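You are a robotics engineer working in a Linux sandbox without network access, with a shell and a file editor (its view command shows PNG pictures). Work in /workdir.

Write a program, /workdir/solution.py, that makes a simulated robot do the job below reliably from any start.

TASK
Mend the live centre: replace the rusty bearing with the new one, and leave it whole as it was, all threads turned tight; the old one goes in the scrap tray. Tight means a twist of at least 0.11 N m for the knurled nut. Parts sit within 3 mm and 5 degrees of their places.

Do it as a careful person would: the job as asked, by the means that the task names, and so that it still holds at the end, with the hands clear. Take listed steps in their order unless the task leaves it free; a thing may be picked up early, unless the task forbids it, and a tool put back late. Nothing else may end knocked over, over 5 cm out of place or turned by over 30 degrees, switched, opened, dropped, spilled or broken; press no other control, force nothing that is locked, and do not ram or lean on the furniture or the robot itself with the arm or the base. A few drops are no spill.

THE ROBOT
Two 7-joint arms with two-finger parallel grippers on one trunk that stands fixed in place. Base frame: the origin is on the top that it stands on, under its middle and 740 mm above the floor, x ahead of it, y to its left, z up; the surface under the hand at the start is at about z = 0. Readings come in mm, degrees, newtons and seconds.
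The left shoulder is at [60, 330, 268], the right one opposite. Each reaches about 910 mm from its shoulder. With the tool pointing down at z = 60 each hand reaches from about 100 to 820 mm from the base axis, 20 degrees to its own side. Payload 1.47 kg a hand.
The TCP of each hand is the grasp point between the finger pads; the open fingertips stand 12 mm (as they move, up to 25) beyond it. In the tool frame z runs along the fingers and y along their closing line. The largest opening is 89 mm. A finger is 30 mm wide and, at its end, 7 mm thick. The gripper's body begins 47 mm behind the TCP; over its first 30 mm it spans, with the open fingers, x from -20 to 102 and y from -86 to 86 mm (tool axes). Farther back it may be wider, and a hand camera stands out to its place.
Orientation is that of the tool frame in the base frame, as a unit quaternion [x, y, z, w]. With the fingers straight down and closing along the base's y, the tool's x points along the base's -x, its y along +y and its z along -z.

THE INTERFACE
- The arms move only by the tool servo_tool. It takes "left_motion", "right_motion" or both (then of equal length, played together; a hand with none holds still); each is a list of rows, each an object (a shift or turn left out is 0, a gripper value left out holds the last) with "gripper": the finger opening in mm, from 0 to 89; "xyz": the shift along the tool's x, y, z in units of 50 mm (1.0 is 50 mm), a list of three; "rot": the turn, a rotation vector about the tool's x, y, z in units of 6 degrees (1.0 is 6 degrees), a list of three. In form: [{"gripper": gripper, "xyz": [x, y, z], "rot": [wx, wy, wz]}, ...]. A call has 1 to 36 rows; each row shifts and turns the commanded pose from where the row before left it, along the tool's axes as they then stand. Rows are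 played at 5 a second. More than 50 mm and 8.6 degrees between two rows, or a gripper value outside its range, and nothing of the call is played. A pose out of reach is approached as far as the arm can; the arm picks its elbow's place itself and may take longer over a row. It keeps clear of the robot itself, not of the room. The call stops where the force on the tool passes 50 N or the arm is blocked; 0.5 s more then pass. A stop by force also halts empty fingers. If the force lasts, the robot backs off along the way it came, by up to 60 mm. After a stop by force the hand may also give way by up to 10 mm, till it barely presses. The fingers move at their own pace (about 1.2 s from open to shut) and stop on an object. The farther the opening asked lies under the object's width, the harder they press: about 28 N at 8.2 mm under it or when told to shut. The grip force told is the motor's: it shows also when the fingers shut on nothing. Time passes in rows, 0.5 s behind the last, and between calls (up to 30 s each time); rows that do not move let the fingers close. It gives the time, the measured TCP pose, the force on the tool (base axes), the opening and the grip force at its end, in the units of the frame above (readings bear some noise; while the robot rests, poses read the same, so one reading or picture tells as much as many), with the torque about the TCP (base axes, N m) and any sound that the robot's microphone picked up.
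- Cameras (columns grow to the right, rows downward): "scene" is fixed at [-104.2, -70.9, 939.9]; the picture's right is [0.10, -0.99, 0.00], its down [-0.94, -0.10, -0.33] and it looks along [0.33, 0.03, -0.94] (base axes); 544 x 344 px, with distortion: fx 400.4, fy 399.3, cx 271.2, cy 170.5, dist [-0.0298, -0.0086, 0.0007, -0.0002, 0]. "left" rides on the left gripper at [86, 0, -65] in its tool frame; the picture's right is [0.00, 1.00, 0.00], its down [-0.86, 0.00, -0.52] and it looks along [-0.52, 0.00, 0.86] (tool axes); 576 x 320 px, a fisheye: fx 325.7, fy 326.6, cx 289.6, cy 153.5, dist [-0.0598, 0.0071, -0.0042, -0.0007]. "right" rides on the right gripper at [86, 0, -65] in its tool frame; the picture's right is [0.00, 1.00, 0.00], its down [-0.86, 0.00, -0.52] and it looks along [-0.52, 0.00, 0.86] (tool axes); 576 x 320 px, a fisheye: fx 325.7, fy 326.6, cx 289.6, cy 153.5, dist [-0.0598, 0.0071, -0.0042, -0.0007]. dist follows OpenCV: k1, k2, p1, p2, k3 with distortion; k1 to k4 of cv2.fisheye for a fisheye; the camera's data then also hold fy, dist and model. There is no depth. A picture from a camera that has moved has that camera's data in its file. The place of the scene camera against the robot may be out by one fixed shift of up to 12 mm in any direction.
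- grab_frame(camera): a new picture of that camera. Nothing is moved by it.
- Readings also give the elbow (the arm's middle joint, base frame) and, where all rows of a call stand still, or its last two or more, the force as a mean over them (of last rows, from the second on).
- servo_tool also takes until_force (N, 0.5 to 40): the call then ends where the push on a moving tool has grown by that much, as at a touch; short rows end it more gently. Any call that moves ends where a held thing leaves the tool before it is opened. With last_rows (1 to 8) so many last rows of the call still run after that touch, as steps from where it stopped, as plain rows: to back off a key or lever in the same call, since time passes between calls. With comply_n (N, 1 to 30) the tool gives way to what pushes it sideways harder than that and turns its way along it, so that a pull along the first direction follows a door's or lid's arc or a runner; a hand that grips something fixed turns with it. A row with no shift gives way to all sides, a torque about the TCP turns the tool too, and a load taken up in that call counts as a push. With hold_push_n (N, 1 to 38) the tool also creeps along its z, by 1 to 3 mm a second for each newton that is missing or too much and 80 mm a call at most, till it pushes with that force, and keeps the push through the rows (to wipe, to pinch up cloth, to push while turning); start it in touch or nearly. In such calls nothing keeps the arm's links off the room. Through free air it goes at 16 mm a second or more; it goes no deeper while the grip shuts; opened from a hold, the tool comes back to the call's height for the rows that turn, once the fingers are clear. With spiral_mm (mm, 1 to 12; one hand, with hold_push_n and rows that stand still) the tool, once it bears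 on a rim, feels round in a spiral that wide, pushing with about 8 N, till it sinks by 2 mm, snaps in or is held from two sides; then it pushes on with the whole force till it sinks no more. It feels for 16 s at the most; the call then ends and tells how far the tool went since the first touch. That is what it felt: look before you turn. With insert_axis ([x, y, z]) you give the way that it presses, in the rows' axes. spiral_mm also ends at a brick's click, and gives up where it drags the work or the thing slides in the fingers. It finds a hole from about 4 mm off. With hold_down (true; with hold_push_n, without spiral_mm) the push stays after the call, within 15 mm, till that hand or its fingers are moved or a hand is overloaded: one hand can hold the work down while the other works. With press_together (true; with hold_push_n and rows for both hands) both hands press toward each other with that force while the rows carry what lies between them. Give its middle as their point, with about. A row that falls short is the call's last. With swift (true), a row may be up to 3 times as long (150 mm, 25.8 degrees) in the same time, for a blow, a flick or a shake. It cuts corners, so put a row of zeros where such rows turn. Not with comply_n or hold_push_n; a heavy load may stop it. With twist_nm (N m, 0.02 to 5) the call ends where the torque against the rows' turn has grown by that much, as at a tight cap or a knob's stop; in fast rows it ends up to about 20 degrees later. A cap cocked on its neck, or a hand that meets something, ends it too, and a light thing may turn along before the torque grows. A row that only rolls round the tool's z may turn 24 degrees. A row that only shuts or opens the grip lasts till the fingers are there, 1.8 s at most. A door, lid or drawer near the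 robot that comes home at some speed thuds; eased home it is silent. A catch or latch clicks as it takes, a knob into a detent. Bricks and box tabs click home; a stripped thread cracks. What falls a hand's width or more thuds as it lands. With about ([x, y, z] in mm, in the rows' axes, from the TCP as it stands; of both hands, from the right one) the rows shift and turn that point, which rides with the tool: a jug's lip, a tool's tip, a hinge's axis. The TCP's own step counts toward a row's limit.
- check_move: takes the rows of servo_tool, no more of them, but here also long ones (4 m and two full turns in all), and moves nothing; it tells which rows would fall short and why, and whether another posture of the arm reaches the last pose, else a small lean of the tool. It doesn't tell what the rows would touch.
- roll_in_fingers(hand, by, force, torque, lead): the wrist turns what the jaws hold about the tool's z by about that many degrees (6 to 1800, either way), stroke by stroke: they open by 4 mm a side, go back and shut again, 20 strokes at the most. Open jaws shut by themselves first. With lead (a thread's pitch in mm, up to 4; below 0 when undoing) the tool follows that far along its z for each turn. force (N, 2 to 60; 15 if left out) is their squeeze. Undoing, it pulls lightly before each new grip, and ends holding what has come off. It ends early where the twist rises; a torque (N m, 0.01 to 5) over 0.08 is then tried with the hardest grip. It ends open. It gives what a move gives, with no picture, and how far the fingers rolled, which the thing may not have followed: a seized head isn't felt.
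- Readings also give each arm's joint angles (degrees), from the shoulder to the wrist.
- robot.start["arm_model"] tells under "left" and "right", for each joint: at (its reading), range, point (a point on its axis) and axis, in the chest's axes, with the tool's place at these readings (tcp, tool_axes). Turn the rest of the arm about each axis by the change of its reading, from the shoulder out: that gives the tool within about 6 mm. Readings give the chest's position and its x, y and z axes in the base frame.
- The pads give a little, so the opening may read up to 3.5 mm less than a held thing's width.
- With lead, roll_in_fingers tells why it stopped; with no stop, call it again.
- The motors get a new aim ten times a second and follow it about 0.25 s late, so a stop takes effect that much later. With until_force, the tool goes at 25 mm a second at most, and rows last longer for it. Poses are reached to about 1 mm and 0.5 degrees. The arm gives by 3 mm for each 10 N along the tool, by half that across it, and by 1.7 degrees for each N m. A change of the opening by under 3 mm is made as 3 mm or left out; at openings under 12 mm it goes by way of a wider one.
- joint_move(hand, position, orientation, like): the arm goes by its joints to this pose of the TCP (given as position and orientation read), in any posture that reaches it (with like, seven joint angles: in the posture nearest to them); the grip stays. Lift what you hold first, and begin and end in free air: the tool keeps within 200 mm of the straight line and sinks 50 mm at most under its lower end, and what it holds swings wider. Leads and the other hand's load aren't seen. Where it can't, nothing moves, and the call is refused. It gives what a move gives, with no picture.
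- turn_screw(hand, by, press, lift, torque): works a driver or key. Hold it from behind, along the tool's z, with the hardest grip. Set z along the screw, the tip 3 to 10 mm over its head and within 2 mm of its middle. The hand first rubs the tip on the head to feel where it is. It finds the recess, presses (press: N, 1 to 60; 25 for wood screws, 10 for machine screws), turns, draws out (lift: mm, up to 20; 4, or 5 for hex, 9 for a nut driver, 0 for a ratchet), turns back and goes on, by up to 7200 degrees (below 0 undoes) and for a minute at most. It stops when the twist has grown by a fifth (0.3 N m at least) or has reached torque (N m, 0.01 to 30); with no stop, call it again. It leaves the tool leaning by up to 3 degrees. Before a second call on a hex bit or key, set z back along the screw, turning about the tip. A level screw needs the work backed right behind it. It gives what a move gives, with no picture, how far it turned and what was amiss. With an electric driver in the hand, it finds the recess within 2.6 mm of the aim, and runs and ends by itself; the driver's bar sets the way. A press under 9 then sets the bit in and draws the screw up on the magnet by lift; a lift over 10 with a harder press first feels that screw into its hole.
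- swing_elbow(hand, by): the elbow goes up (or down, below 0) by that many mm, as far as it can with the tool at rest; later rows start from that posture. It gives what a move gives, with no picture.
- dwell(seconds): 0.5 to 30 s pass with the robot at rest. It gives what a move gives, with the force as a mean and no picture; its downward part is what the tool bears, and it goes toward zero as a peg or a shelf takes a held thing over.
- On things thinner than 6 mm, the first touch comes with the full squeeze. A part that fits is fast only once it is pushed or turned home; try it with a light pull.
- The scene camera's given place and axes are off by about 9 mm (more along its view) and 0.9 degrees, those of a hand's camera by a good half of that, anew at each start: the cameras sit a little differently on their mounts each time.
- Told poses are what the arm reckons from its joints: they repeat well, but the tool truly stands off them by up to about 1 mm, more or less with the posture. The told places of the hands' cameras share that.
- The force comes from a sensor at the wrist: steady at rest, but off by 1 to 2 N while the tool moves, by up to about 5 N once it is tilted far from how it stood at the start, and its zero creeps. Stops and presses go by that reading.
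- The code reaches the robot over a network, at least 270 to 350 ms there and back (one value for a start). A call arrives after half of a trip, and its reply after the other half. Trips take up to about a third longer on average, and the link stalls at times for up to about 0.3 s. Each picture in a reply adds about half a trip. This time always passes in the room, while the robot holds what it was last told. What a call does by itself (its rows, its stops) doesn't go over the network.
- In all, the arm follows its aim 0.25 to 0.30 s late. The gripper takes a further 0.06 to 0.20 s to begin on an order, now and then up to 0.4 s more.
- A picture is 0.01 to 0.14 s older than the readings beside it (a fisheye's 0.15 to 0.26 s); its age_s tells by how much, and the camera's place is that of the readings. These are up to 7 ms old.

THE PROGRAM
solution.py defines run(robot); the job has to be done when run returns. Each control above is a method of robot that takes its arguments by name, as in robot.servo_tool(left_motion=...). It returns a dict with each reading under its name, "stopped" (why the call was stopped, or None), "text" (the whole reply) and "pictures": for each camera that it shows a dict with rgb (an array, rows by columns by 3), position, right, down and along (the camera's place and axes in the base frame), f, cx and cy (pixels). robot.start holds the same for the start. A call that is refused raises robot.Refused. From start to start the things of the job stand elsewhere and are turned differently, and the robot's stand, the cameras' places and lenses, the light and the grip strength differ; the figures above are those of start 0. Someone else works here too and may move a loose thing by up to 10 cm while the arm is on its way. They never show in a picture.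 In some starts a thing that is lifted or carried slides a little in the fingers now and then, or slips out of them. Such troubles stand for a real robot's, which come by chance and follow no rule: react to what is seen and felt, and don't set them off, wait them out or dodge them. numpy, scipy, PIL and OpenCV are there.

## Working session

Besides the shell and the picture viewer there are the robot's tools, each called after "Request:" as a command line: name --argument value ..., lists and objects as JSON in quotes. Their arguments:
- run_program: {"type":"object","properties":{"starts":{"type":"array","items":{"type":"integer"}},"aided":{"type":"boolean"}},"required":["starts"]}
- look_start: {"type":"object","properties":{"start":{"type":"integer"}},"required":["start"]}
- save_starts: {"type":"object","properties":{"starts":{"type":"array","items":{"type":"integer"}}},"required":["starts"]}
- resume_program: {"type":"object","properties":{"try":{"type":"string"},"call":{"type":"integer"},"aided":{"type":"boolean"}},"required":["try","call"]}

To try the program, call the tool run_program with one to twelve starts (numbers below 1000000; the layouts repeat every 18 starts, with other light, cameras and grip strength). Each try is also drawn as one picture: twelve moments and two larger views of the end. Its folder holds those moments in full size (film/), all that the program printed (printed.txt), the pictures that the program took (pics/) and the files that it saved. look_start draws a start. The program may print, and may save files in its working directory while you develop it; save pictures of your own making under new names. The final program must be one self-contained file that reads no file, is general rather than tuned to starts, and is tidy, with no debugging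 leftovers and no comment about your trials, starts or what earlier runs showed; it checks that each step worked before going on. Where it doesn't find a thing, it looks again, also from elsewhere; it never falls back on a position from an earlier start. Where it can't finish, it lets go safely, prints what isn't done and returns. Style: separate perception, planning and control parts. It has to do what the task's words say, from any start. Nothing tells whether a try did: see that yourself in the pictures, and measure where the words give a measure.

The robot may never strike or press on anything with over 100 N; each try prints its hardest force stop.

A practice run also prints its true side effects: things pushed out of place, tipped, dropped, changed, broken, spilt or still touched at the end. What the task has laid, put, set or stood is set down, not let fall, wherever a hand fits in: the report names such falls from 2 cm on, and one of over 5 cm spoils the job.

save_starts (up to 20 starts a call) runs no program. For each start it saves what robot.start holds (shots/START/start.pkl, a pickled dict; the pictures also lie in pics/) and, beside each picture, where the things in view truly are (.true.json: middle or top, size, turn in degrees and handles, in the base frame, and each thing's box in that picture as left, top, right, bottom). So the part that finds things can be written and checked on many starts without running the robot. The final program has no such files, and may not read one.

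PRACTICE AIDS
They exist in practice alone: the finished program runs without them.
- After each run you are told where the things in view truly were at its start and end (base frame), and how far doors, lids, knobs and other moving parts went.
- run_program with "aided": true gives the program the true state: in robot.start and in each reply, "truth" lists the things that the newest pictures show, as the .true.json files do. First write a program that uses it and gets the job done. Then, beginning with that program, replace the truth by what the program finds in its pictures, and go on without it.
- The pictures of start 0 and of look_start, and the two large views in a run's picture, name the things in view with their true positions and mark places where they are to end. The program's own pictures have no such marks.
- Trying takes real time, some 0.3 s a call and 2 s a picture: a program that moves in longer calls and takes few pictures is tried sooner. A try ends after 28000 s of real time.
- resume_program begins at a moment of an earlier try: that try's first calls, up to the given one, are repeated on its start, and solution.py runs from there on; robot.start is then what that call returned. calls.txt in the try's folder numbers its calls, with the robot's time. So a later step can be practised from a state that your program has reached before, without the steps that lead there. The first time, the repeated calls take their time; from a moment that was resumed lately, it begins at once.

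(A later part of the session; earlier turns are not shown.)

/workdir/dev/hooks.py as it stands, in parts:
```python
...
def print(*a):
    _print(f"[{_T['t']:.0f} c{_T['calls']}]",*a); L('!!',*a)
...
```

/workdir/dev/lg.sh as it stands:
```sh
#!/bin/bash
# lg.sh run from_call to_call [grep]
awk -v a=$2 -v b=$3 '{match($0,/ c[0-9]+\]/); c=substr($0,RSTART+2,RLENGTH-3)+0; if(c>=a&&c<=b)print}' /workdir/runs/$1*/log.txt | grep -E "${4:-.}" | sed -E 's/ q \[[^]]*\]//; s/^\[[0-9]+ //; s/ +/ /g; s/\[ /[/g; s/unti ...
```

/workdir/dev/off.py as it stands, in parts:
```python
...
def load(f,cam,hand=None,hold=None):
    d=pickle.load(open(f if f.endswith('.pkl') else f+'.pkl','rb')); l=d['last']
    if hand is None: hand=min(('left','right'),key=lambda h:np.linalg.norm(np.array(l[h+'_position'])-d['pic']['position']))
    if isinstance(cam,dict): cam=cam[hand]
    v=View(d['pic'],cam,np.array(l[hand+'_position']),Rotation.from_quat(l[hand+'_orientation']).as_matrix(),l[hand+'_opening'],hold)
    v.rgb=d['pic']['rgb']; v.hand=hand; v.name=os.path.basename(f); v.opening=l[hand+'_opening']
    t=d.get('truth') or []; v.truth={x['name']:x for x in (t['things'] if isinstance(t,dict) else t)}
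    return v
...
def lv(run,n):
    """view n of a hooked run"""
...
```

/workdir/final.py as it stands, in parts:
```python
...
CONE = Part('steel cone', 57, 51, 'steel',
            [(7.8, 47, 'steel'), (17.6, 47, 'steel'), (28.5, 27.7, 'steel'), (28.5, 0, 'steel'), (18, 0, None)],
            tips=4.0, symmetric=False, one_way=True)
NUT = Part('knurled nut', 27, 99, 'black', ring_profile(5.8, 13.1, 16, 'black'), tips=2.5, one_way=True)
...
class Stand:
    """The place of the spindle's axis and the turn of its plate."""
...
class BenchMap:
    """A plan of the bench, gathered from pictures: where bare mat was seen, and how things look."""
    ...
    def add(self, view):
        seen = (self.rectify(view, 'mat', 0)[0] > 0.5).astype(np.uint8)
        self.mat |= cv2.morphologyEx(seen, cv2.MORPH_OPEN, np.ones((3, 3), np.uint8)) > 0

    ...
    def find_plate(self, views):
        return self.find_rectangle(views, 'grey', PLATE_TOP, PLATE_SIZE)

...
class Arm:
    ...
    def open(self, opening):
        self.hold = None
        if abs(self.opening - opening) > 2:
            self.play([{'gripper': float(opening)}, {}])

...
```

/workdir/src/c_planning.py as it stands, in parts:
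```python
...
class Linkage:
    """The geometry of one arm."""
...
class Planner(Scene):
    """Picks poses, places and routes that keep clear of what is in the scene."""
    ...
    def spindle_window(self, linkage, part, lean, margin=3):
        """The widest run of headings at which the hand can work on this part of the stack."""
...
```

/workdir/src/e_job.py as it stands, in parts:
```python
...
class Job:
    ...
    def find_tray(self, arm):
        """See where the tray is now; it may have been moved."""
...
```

Request:
run_program --starts '[122,120,118,124,128,119,121,133,134,127]' --aided true

```text
start 122: the program ran to its end; ended at 1078 s after 420 calls; force stops 0; side effects: none; picture: runs/039_start122/film.png
truly, at the start (base frame, mm): new bearing middle [104.0, 162.0, 6.0], turned 29.0 degrees; steel cone middle [225.0, 90.0, 74.0], turned -90.0 degrees; knurled nut middle [225.0, 90.0, 107.0], turned -90.0 degrees; centre scrap top [154.0, -60.0, 4.0], turned -121.0 degrees; leaflet middle [583.0, 104.0, 133.0], turned -78.0 degrees; tool box lid middle [619.0, 560.0, 167.0], turned to -0.0 degrees (shut 0.0, open 105.0)
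truly, at the end (base frame, mm): new bearing middle [225.0, 90.0, 56.0], turned -34.0 degrees; steel cone middle [225.0, 90.0, 74.0], turned -90.0 degrees; knurled nut middle [225.0, 90.0, 107.0], turned -68.0 degrees; rusty bearing middle [157.0, -58.0, 10.0], turned -40.0 degrees; centre scrap top [154.0, -60.0, 4.0], turned -121.0 degrees; scrap tray middle [154.0, -60.0, 14.0], turned -121.0 degrees
truly, parts that move: tool box lid turns from 0 (shut) to 105 (open) degrees: -0 at the start, -0 to -0 on the way, -0 at the end
[633 c257] Trying to fit the sealed bearing: the sealed bearing slipped out of the fingers.
[1062 c413] The nut was turned tight with 0.19 N m.
[1070 c418] The live centre is mended and the rusty bearing lies in the scrap tray.

start 120: the program ran to its end; ended at 1160 s after 500 calls; force stops 0; side effects: none; picture: runs/039_start120/film.png
truly, at the start (base frame, mm): new bearing middle [122.0, 116.0, 6.0], turned 164.0 degrees; steel cone middle [225.0, 40.0, 74.0], turned -90.0 degrees; knurled nut middle [225.0, 40.0, 107.0], turned -90.0 degrees; centre scrap top [155.0, -110.0, 4.0], turned -86.0 degrees; leaflet middle [565.0, 32.0, 133.0], turned -86.0 degrees; scrap tray middle [155.0, -110.0, 14.0], turned -86.0 degrees; bearing box middle [580.0, -290.0, 11.0], turned -104.0 degrees
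truly, at the end (base frame, mm): new bearing middle [225.0, 40.0, 56.0], turned -160.0 degrees; steel cone middle [225.0, 40.0, 74.0], turned -180.0 degrees; knurled nut middle [225.0, 40.0, 107.0], turned -70.0 degrees; rusty bearing middle [154.0, -109.0, 10.0], turned -127.0 degrees; centre scrap top [155.0, -110.0, 4.0], turned -86.0 degrees; leaflet middle [565.0, 32.0, 133.0], turned -86.0 degrees; scrap tray middle [155.0, -110.0, 14.0], turned -86.0 degrees
[791 c368] Trying to fit the steel cone: the steel cone slipped out of the fingers.
[1144 c493] The nut was turned tight with 0.23 N m.
[1152 c498] The live centre is mended and the rusty bearing lies in the scrap tray.

start 118: the program ran to its end; ended at 1181 s after 483 calls; force stops 0; side effects: none; picture: runs/039_start118/film.png
truly, at the start (base frame, mm): new bearing middle [295.0, -291.0, 6.0], turned 95.0 degrees; steel cone middle [225.0, -260.0, 74.0], turned -90.0 degrees; knurled nut middle [225.0, -260.0, 107.0], turned -90.0 degrees; centre scrap top [186.0, -540.0, 4.0], turned -72.0 degrees; leaflet middle [484.0, -253.0, 133.0], turned -94.0 degrees; scrap tray middle [186.0, -540.0, 14.0], turned -72.0 degrees; tool box lid middle [619.0, 210.0, 167.0], turned to -0.0 degrees (shut 0.0, open 105.0)
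truly, at the end (base frame, mm): steel cone middle [225.0, -260.0, 74.0], turned -89.0 degrees; knurled nut middle [225.0, -260.0, 107.0], turned 0.0 degrees; rusty bearing middle [186.0, -539.0, 10.0], turned -141.0 degrees; centre scrap top [186.0, -540.0, 4.0], turned -72.0 degrees; leaflet middle [484.0, -253.0, 133.0], turned -94.0 degrees; scrap tray middle [186.0, -540.0, 14.0], turned -72.0 degrees
truly, parts that move: tool box lid turns from 0 (shut) to 105 (open) degrees: -0 at the start, -0 to -0 on the way, -0 at the end
[1144 c466] The nut was turned tight with 0.25 N m.
[1173 c481] The live centre is mended and the rusty bearing lies in the scrap tray.

start 124: the program ran to its end; ended at 1140 s after 435 calls; force stops 0; side effects: none; picture: runs/039_start124/film.png
truly, at the start (base frame, mm): new bearing middle [208.0, -60.0, 6.0], turned 5.0 degrees; steel cone middle [225.0, 140.0, 74.0], turned -90.0 degrees; knurled nut middle [225.0, 140.0, 107.0], turned -90.0 degrees; centre scrap top [167.0, -179.0, 4.0], turned -121.0 degrees; leaflet middle [505.0, 137.0, 133.0], turned -81.0 degrees; bearing box middle [580.0, -190.0, 11.0], turned -104.0 degrees; scrap tray middle [167.0, -179.0, 14.0], turned -121.0 degrees
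truly, at the end (base frame, mm): steel cone middle [225.0, 140.0, 74.0], turned -91.0 degrees; knurled nut middle [225.0, 140.0, 107.0], turned -72.0 degrees; rusty bearing middle [166.0, -181.0, 10.0], turned -133.0 degrees; centre scrap top [167.0, -179.0, 4.0], turned -121.0 degrees; leaflet middle [505.0, 137.0, 133.0], turned -81.0 degrees
[1098 c419] The nut was turned tight with 0.26 N m.
[1130 c433] The live centre is mended and the rusty bearing lies in the scrap tray.

start 128: the program ran to its end; ended at 1111 s after 443 calls; force stops 0; side effects: none; picture: runs/039_start128/film.png
truly, at the start (base frame, mm): new bearing middle [379.0, 218.0, 6.0], turned -165.0 degrees; steel cone middle [329.0, 293.0, 74.0], turned -135.0 degrees; knurled nut middle [329.0, 293.0, 107.0], turned -135.0 degrees; centre scrap top [116.0, 138.0, 4.0], turned 111.0 degrees; leaflet middle [518.0, 144.0, 133.0], turned -138.0 degrees; scrap tray middle [116.0, 138.0, 14.0], turned 111.0 degrees; bearing box middle [346.0, -191.0, 11.0], turned -149.0 degrees
truly, at the end (base frame, mm): steel cone middle [329.0, 294.0, 74.0], turned -135.0 degrees; knurled nut middle [329.0, 293.0, 107.0], turned 142.0 degrees; rusty bearing middle [123.0, 124.0, 10.0], turned -137.0 degrees; centre scrap top [116.0, 138.0, 4.0], turned 111.0 degrees; bearing box middle [346.0, -191.0, 11.0], turned -149.0 degrees; leaflet middle [518.0, 144.0, 133.0], turned -138.0 degrees
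[657 c273] Trying to fit the sealed bearing: the fingers shut to 21 mm, not on the sealed bearing.
[664 c277] Trying to fit the sealed bearing: the sealed bearing is no longer where it was.
[1031 c406] The nut was turned tight with 0.21 N m.
[1103 c441] The live centre is mended and the rusty bearing lies in the scrap tray.

start 119: the program ran to its end; ended at 1401 s after 620 calls; force stops 0; side effects: none; picture: runs/039_start119/film.png
truly, at the start (base frame, mm): new bearing middle [286.0, 268.0, 6.0], turned -162.0 degrees; steel cone middle [175.0, 290.0, 74.0], turned -90.0 degrees; knurled nut middle [175.0, 290.0, 107.0], turned -90.0 degrees; centre scrap top [211.0, 85.0, 4.0], turned 147.0 degrees; scrap tray middle [211.0, 85.0, 14.0], turned 147.0 degrees; leaflet middle [461.0, 300.0, 133.0], turned -95.0 degrees; tool box lid middle [569.0, 760.0, 167.0], turned to -0.0 degrees (shut 0.0, open 105.0); bearing box middle [530.0, -40.0, 11.0], turned -104.0 degrees
truly, at the end (base frame, mm): new bearing middle [175.0, 290.0, 56.0], turned 72.0 degrees; steel cone middle [175.0, 290.0, 74.0], turned -95.0 degrees; knurled nut middle [175.0, 290.0, 107.0], turned -132.0 degrees; rusty bearing middle [210.0, 84.0, 10.0], turned -49.0 degrees; centre scrap top [211.0, 85.0, 4.0], turned 147.0 degrees; scrap tray middle [211.0, 85.0, 14.0], turned 147.0 degrees
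truly, parts that move: tool box lid turns from 0 (shut) to 105 (open) degrees: -0 at the start, -0 to -0 on the way, -0 at the end
[1385 c613] The nut was turned tight with 0.19 N m.
[1393 c618] The live centre is mended and the rusty bearing lies in the scrap tray.

start 121: the program ran to its end; ended at 36 s after 22 calls; force stops 0; side effects: none; picture: runs/039_start121/film.png
truly, at the start (base frame, mm): new bearing middle [247.0, 212.0, 6.0], turned 8.0 degrees; steel cone middle [175.0, 290.0, 74.0], turned -90.0 degrees; knurled nut middle [175.0, 290.0, 107.0], turned -90.0 degrees; centre scrap top [195.0, 71.0, 4.0], turned 26.0 degrees; leaflet middle [480.0, 233.0, 133.0], turned -94.0 degrees; bearing box middle [530.0, -40.0, 11.0], turned -104.0 degrees; scrap tray middle [195.0, 71.0, 14.0], turned 26.0 degrees; tool box lid middle [569.0, 760.0, 167.0], turned to -0.0 degrees (shut 0.0, open 105.0)
truly, at the end (base frame, mm): new bearing middle [247.0, 212.0, 6.0], turned 8.0 degrees; steel cone middle [175.0, 290.0, 74.0], turned -90.0 degrees; knurled nut middle [175.0, 290.0, 107.0], turned -90.0 degrees; centre scrap top [195.0, 71.0, 4.0], turned 26.0 degrees; leaflet middle [480.0, 233.0, 133.0], turned -94.0 degrees; tool box lid middle [569.0, 760.0, 167.0], turned to -0.0 degrees (shut 0.0, open 105.0); bearing box middle [530.0, -40.0, 11.0], turned -104.0 degrees; scrap tray middle [195.0, 71.0, 14.0], turned 26.0 degrees
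truly, parts that move: tool box lid turns from 0 (shut) to 105 (open) degrees: -0 at the start, -0 to -0 on the way, -0 at the end
[35 c22] Stopped: neither hand has room at the spindle. Not done: find the live centre and the scrap tray; measure the spindle; find the new bearing; take off the knurled nut; take off the steel cone; take off the sealed bearing; take off the brass sleeve; lay the rusty bearing in the scrap tray; fit the new bearing; fit the brass sleeve; fit the sealed bearing; fit the steel cone; screw the knurled nut tight; see that the rusty bearing lies in the tray.

start 133: the program ran to its end; ended at 1202 s after 469 calls; force stops 0; side effects: none; picture: runs/039_start133/film.png
truly, at the start (base frame, mm): new bearing middle [133.0, 89.0, 6.0], turned 27.0 degrees; steel cone middle [175.0, 190.0, 74.0], turned -90.0 degrees; knurled nut middle [175.0, 190.0, 107.0], turned -90.0 degrees; centre scrap top [143.0, -121.0, 4.0], turned -62.0 degrees; tool box lid middle [569.0, 660.0, 167.0], turned to -0.0 degrees (shut 0.0, open 105.0); leaflet middle [527.0, 205.0, 133.0], turned -72.0 degrees; tool box middle [570.0, 660.0, 62.0], turned -88.0 degrees; bearing box middle [530.0, -140.0, 11.0], turned -104.0 degrees; scrap tray middle [143.0, -121.0, 14.0], turned -62.0 degrees
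truly, at the end (base frame, mm): new bearing middle [175.0, 190.0, 56.0], turned 1.0 degrees; steel cone middle [175.0, 190.0, 74.0], turned -179.0 degrees; knurled nut middle [175.0, 190.0, 107.0], turned 47.0 degrees; rusty bearing middle [145.0, -112.0, 10.0], turned -117.0 degrees; centre scrap top [143.0, -121.0, 4.0], turned -62.0 degrees; scrap tray middle [143.0, -121.0, 14.0], turned -62.0 degrees
truly, parts that move: tool box lid turns from 0 (shut) to 105 (open) degrees: -0 at the start, -0 to -0 on the way, -0 at the end
[396 c155] Trying to take off the steel cone: the steel cone slipped out of the fingers.
[1186 c462] The nut was turned tight with 0.37 N m.
[1193 c467] The live centre is mended and the rusty bearing lies in the scrap tray.

start 134: the program ran to its end; ended at 1056 s after 421 calls; force stops 0; side effects: none; picture: runs/039_start134/film.png
truly, at the start (base frame, mm): new bearing middle [246.0, 41.0, 6.0], turned 122.0 degrees; steel cone middle [175.0, -10.0, 74.0], turned -90.0 degrees; knurled nut middle [175.0, -10.0, 107.0], turned -90.0 degrees; centre scrap top [261.0, -264.0, 4.0], turned 21.0 degrees; leaflet middle [520.0, -30.0, 133.0], turned -106.0 degrees; scrap tray middle [261.0, -264.0, 14.0], turned 21.0 degrees; bearing box middle [530.0, -340.0, 11.0], turned -104.0 degrees
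truly, at the end (base frame, mm): steel cone middle [175.0, -10.0, 74.0], turned -85.0 degrees; knurled nut middle [175.0, -10.0, 107.0], turned -60.0 degrees; rusty bearing middle [263.0, -264.0, 10.0], turned -89.0 degrees; centre scrap top [261.0, -265.0, 4.0], turned 21.0 degrees; leaflet middle [520.0, -30.0, 133.0], turned -106.0 degrees
[711 c301] Trying to screw the knurled nut tight: the fingers shut to 12 mm, not on the knurled nut.
[1040 c414] The nut was turned tight with 0.21 N m.
[1048 c419] The live centre is mended and the rusty bearing lies in the scrap tray.

start 127: the program ran to its end; ended at 981 s after 375 calls; force stops 0; side effects: none; picture: runs/039_start127/film.png
truly, at the start (base frame, mm): new bearing middle [309.0, -140.0, 6.0], turned -7.0 degrees; steel cone middle [175.0, -110.0, 74.0], turned -90.0 degrees; knurled nut middle [175.0, -110.0, 107.0], turned -90.0 degrees; centre scrap top [260.0, -341.0, 4.0], turned -116.0 degrees; leaflet middle [508.0, -102.0, 133.0], turned -105.0 degrees; bearing box middle [530.0, -440.0, 11.0], turned -104.0 degrees; scrap tray middle [260.0, -341.0, 14.0], turned -116.0 degrees
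truly, at the end (base frame, mm): steel cone middle [175.0, -110.0, 74.0], turned -89.0 degrees; knurled nut middle [175.0, -110.0, 107.0], turned -71.0 degrees; rusty bearing middle [253.0, -331.0, 10.0], turned -45.0 degrees; centre scrap top [260.0, -341.0, 4.0], turned -116.0 degrees; leaflet middle [508.0, -102.0, 133.0], turned -105.0 degrees
truly, parts that move: tool box lid turns from 0 (shut) to 105 (open) degrees: -0 at the start, -0 to -0 on the way, -0 at the end
[964 c368] The nut was turned tight with 0.27 N m.
[972 c373] The live centre is mended and the rusty bearing lies in the scrap tray.
```

```bash
cd /workdir && W=175 dev/lg.sh 039_start121 0 30 '=|>|!!' | head; cat > dev/t8.py <<'EOF'
exec(open('/workdir/dev/off.py').read())
run=sys.argv[1]; run=glob.glob(f'/workdir/runs/{run}*')[0]
st=pickle.load(open(f"/workdir/shots/{int(run.split('start')[-1])%18}/start.pkl",'rb'))
vs=[lv(run,n) for n in range(1,11)]
b=BenchMap()
for v in vs: b.add(v)
plate,s1=b.find_plate(vs); tray,s2=b.find_tray(vs)
L=[Linkage(st,h) for h in('left','right')]
p=Planner(b,Stand(plate.middle,plate.angle),tray,[l.shoulder for l in L])
print(plate,s1,tray,s2,[l.shoulder for l in L]); print([v.camera.mat_colour for v in vs])
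for l in L: print([(len(p.spindle_window(l,NUT,x)),len(p.spindle_window(l,CONE,x))) for x in (0.,-10.,-15.,-20.,10.)])
im=np.dstack([b.mat*255,(p.clutter>0)*160,(p.wall>0)*120]).astype(np.uint8)[::-1,::-1]
im=cv2.resize(im,(1152,670),interpolation=cv2.INTER_NEAREST)
row=np.vstack([np.hstack([vs[i].rgb[:,:,::-1] for i in r]) for r in ((0,2),(4,7))])
cv2.imwrite('/workdir/pics/m.png',np.vstack([im,row]))
EOF
python3 dev/t8.py 039_start121
```

```text
c0] > attempt find the live centre and the scrap tray .
c22] = find_rectangle v1 v2 v3 v4 v5 v6 v7 v8 v9 v10 grey -> ([-12. -8. 0.]a15.0 0.70)
c22] = find_rectangle v1 v2 v3 v4 v5 v6 v7 v8 v9 v10 red -> ([192. 68. 0.]a25.0 0.77)
c22] !! Stopped: neither hand has room at the spindle. Not done: find the live centre and the scrap tray; measure the spindle; find the new bearing; take off the knurled nut; 
c22] > withdraw
Rectangle(middle=array([-12.,  -8.,   0.]), angle=np.float64(15.0), size=(124, 96)) 0.6972532868385315 Rectangle(middle=array([192.,  68.,   0.]), angle=np.float64(25.0), size=(140, 100)) 0.7711688280105591 [array([ 59.77, 329.92, 268.1 ]), array([  60.03, -330.08,  268.1 ])]
[array([-0.27,  0.01,  4.83], dtype=float32), array([-0.25,  0.01,  4.86], dtype=float32), array([-0.25,  0.01,  4.91], dtype=float32), array([-0.25,  0.01,  4.9 ], dtype=float32), array([-0.26,  0.01,  4.8 ], dtype=float32), array([-0.29,  0.02,  4.68], dtype=float32), array([-0.28,  0.02,  4.75], dtype=float32), array([-0.26,  0.02,  4.74], dtype=float32), array([-0.25,  0.02,  4.82], dtype=float32), array([-0.25,  0.02,  4.79], dtype=float32)]
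[(0, 0), (0, 0), (0, 0), (0, 0), (0, 0)]
[(0, 0), (0, 0), (0, 0), (0, 0), (0, 0)]
```

View /workdir/pics/m.png

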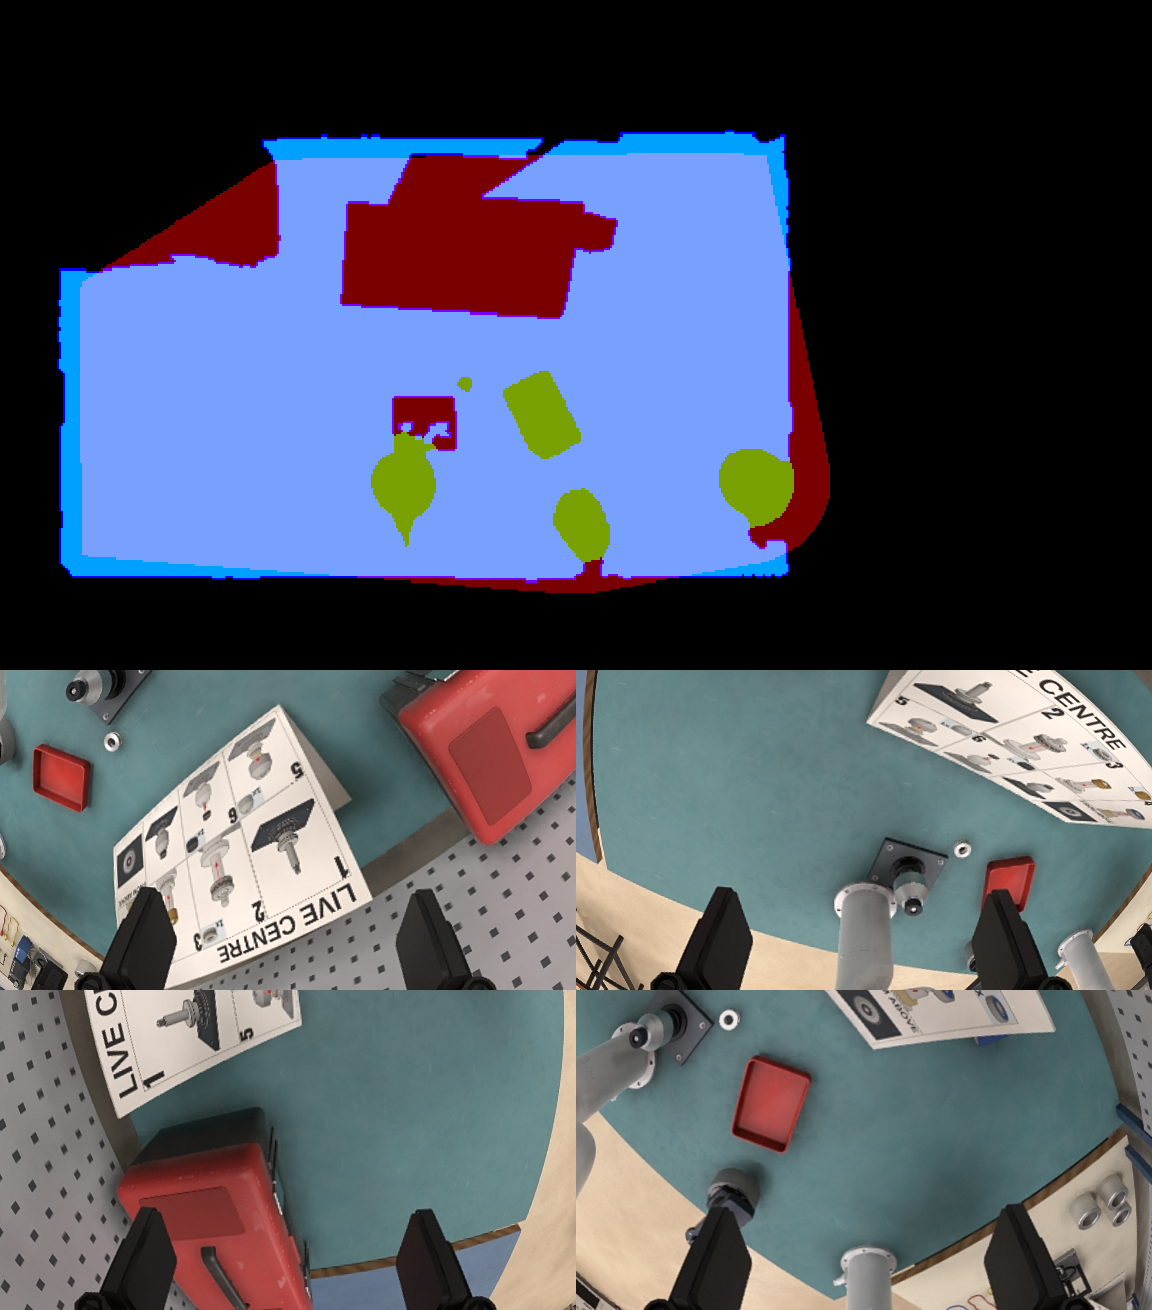

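```bash
cd /workdir; wc -l src/*.py; grep -n "def find_plate" -A75 src/b_perception.py; cat dev/t8.py
```

```text
   251 src/a_model.py
   586 src/b_perception.py
   398 src/c_planning.py
   191 src/d_control.py
   777 src/e_job.py
  2203 total
322:    def find_plate(self, views):
323-        return self.find_rectangle(views, 'grey', PLATE_TOP, PLATE_SIZE)
324-
325-    def find_tray(self, views, near=None):
326-        return self.find_rectangle(views, 'red', TRAY_TOP / 2, TRAY_SIZE, near)
327-
328-
329-def align_tray(view, tray):
330-    """Shift and turn the tray till its rim follows the border of the red, on the sides whose outer wall is hidden."""
331-    steps = np.array([-4, -2, -0.7, 0.7, 2, 4])
332-    probes = np.concatenate([(depth + steps[:, None]) * direction(angle) + along * length * direction(angle + 90)
333-                             for angle, depth, length in tray.sides for along in np.linspace(-0.38, 0.38, 7)
334-                             if (view.eye - tray.middle) @ direction(angle) < depth + 15])
335-    evidence = view.beyond_hand * (2 * view.colours['red'] - 1)
336-    trials = grid(around(15, 1), around(15, 1), around(6, 1))
337-    turned = np.array([probes @ turn_matrix(UP * turn).T for turn in around(6, 1)])
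338-    points = at_height(tray.middle, TRAY_TOP) + trials[:, None] * (1, 1, 0) + turned[trials[:, 2].astype(int) + 6]
339-    scores = view.sample(evidence, view.project(points)) @ np.resize(-np.sign(steps), len(probes))
340-    x, y, turn = trials[np.argmax(scores - 0.1 * np.linalg.norm(trials, axis=1))]
341-    return Rectangle(tray.middle + (x, y, 0), tray.angle + turn, tray.size)
342-
343-
344-class Scene:
345-    """What is known to stand where. `clutter` and `wall` are plans of the distance to each."""
346-    WALL_MARGIN = 45  # a wall may stand this far inside the rim of the mat as it is seen
347-
348-    def __init__(self, bench, stand, tray, shoulders):
349-        self.bench, self.stand, self.tray = bench, stand, tray
350-        self.columns = [*shoulders, np.zeros(3)]
351-        self.stack = [RUSTY, SLEEVE, SEALED, CONE, NUT]
352-        self.loose = {}  # part -> its place on the bench
353-        known = (stand.plate.distance(bench.cells) < 25) | (tray.distance(bench.cells) < 25)
354-        for shoulder in shoulders:
355-            known |= level_distance(bench.cells, shoulder) < COLUMN_RADIUS + 25
356-        _, labels, stats, _ = cv2.connectedComponentsWithStats((bench.mat | known).astype(np.uint8))
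357-        free = labels == 1 + np.argmax(stats[1:, cv2.CC_STAT_AREA])
358-        _, labels, stats, _ = cv2.connectedComponentsWithStats((~free).astype(np.uint8))
359-        free |= (stats[:, cv2.CC_STAT_AREA] * bench.CELL ** 2 < 1500)[labels]
360-        self.clutter = cv2.distanceTransform(free.astype(np.uint8), cv2.DIST_L2, 5) * bench.CELL - bench.CELL
361-        airy = free | np.any([level_distance(bench.cells, column) < 200 for column in self.columns], 0)
362-        hull = cv2.convexHull(cv2.findNonZero(airy.astype(np.uint8)))
363-        airy = cv2.fillConvexPoly(np.zeros(bench.SHAPE, np.uint8), hull, 1)
364-        self.wall = cv2.distanceTransform(airy, cv2.DIST_L2, 5) * bench.CELL - self.WALL_MARGIN
365-
366-    def remove(self, part):
367-        self.loose.pop(part, None)
368-        self.stack = [other for other in self.stack if other is not part]
369-
370-    def to_clutter(self, points):
371-        return self.bench.lookup(self.clutter, points)
372-
373-    def to_wall(self, points):
374-        return self.bench.lookup(self.wall, points)
375-
376-    def may_lie(self, part, points, floor):
377-        """Whether the part could lie at each point, on the floor of this height: mat, tray or plate."""
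378-        to_plate, to_tray = self.stand.plate.distance(points), self.tray.distance(points)
379-        on_floor = {0: (to_plate > -8) & (to_tray > 0) & (self.to_clutter(points) > 0),
380-                    TRAY_FLOOR: to_tray < 0,
381-                    PLATE_TOP: to_plate < 4}[floor]
382-        taken = [(self.stand.middle, FLANGE_RADIUS + 3), *((column, 60) for column in self.columns[:2]),
383-                 *((place.middle, other.radius + 3) for other, place in self.loose.items() if other is not part)]
384-        return on_floor & np.all([level_distance(points, middle) > radius for middle, radius in taken], 0)
385-
386-
387-# ---- loose parts ----------------------------------------------------------------------
388-
389-RESTING_SPREAD, LEANING_SPREAD = (5, 5, 0.5, 0.1, 0.1, 10), (5, 5, 2, 15, 15, 15)
390-
391-
392-def colour_scores(view, part, middles, axes):
393-    """How much of the part's skin shows its colour, for each of many middles."""
394-    total, weight = np.zeros(middles.shape[:-1]), 0.5
395-    for points, normals, colour in part.skin:
396-        telling = normals @ axes[2] > least_rise(colour)
397-        if telling.any():
exec(open('/workdir/dev/off.py').read())
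run=sys.argv[1]; run=glob.glob(f'/workdir/runs/{run}*')[0]
st=pickle.load(open(f"/workdir/shots/{int(run.split('start')[-1])%18}/start.pkl",'rb'))
vs=[lv(run,n) for n in range(1,11)]
b=BenchMap()
for v in vs: b.add(v)
plate,s1=b.find_plate(vs); tray,s2=b.find_tray(vs)
L=[Linkage(st,h) for h in('left','right')]
p=Planner(b,Stand(plate.middle,plate.angle),tray,[l.shoulder for l in L])
print(plate,s1,tray,s2,[l.shoulder for l in L]); print([v.camera.mat_colour for v in vs])
for l in L: print([(len(p.spindle_window(l,NUT,x)),len(p.spindle_window(l,CONE,x))) for x in (0.,-10.,-15.,-20.,10.)])
im=np.dstack([b.mat*255,(p.clutter>0)*160,(p.wall>0)*120]).astype(np.uint8)[::-1,::-1]
im=cv2.resize(im,(1152,670),interpolation=cv2.INTER_NEAREST)
row=np.vstack([np.hstack([vs[i].rgb[:,:,::-1] for i in r]) for r in ((0,2),(4,7))])
cv2.imwrite('/workdir/pics/m.png',np.vstack([im,row]))
```

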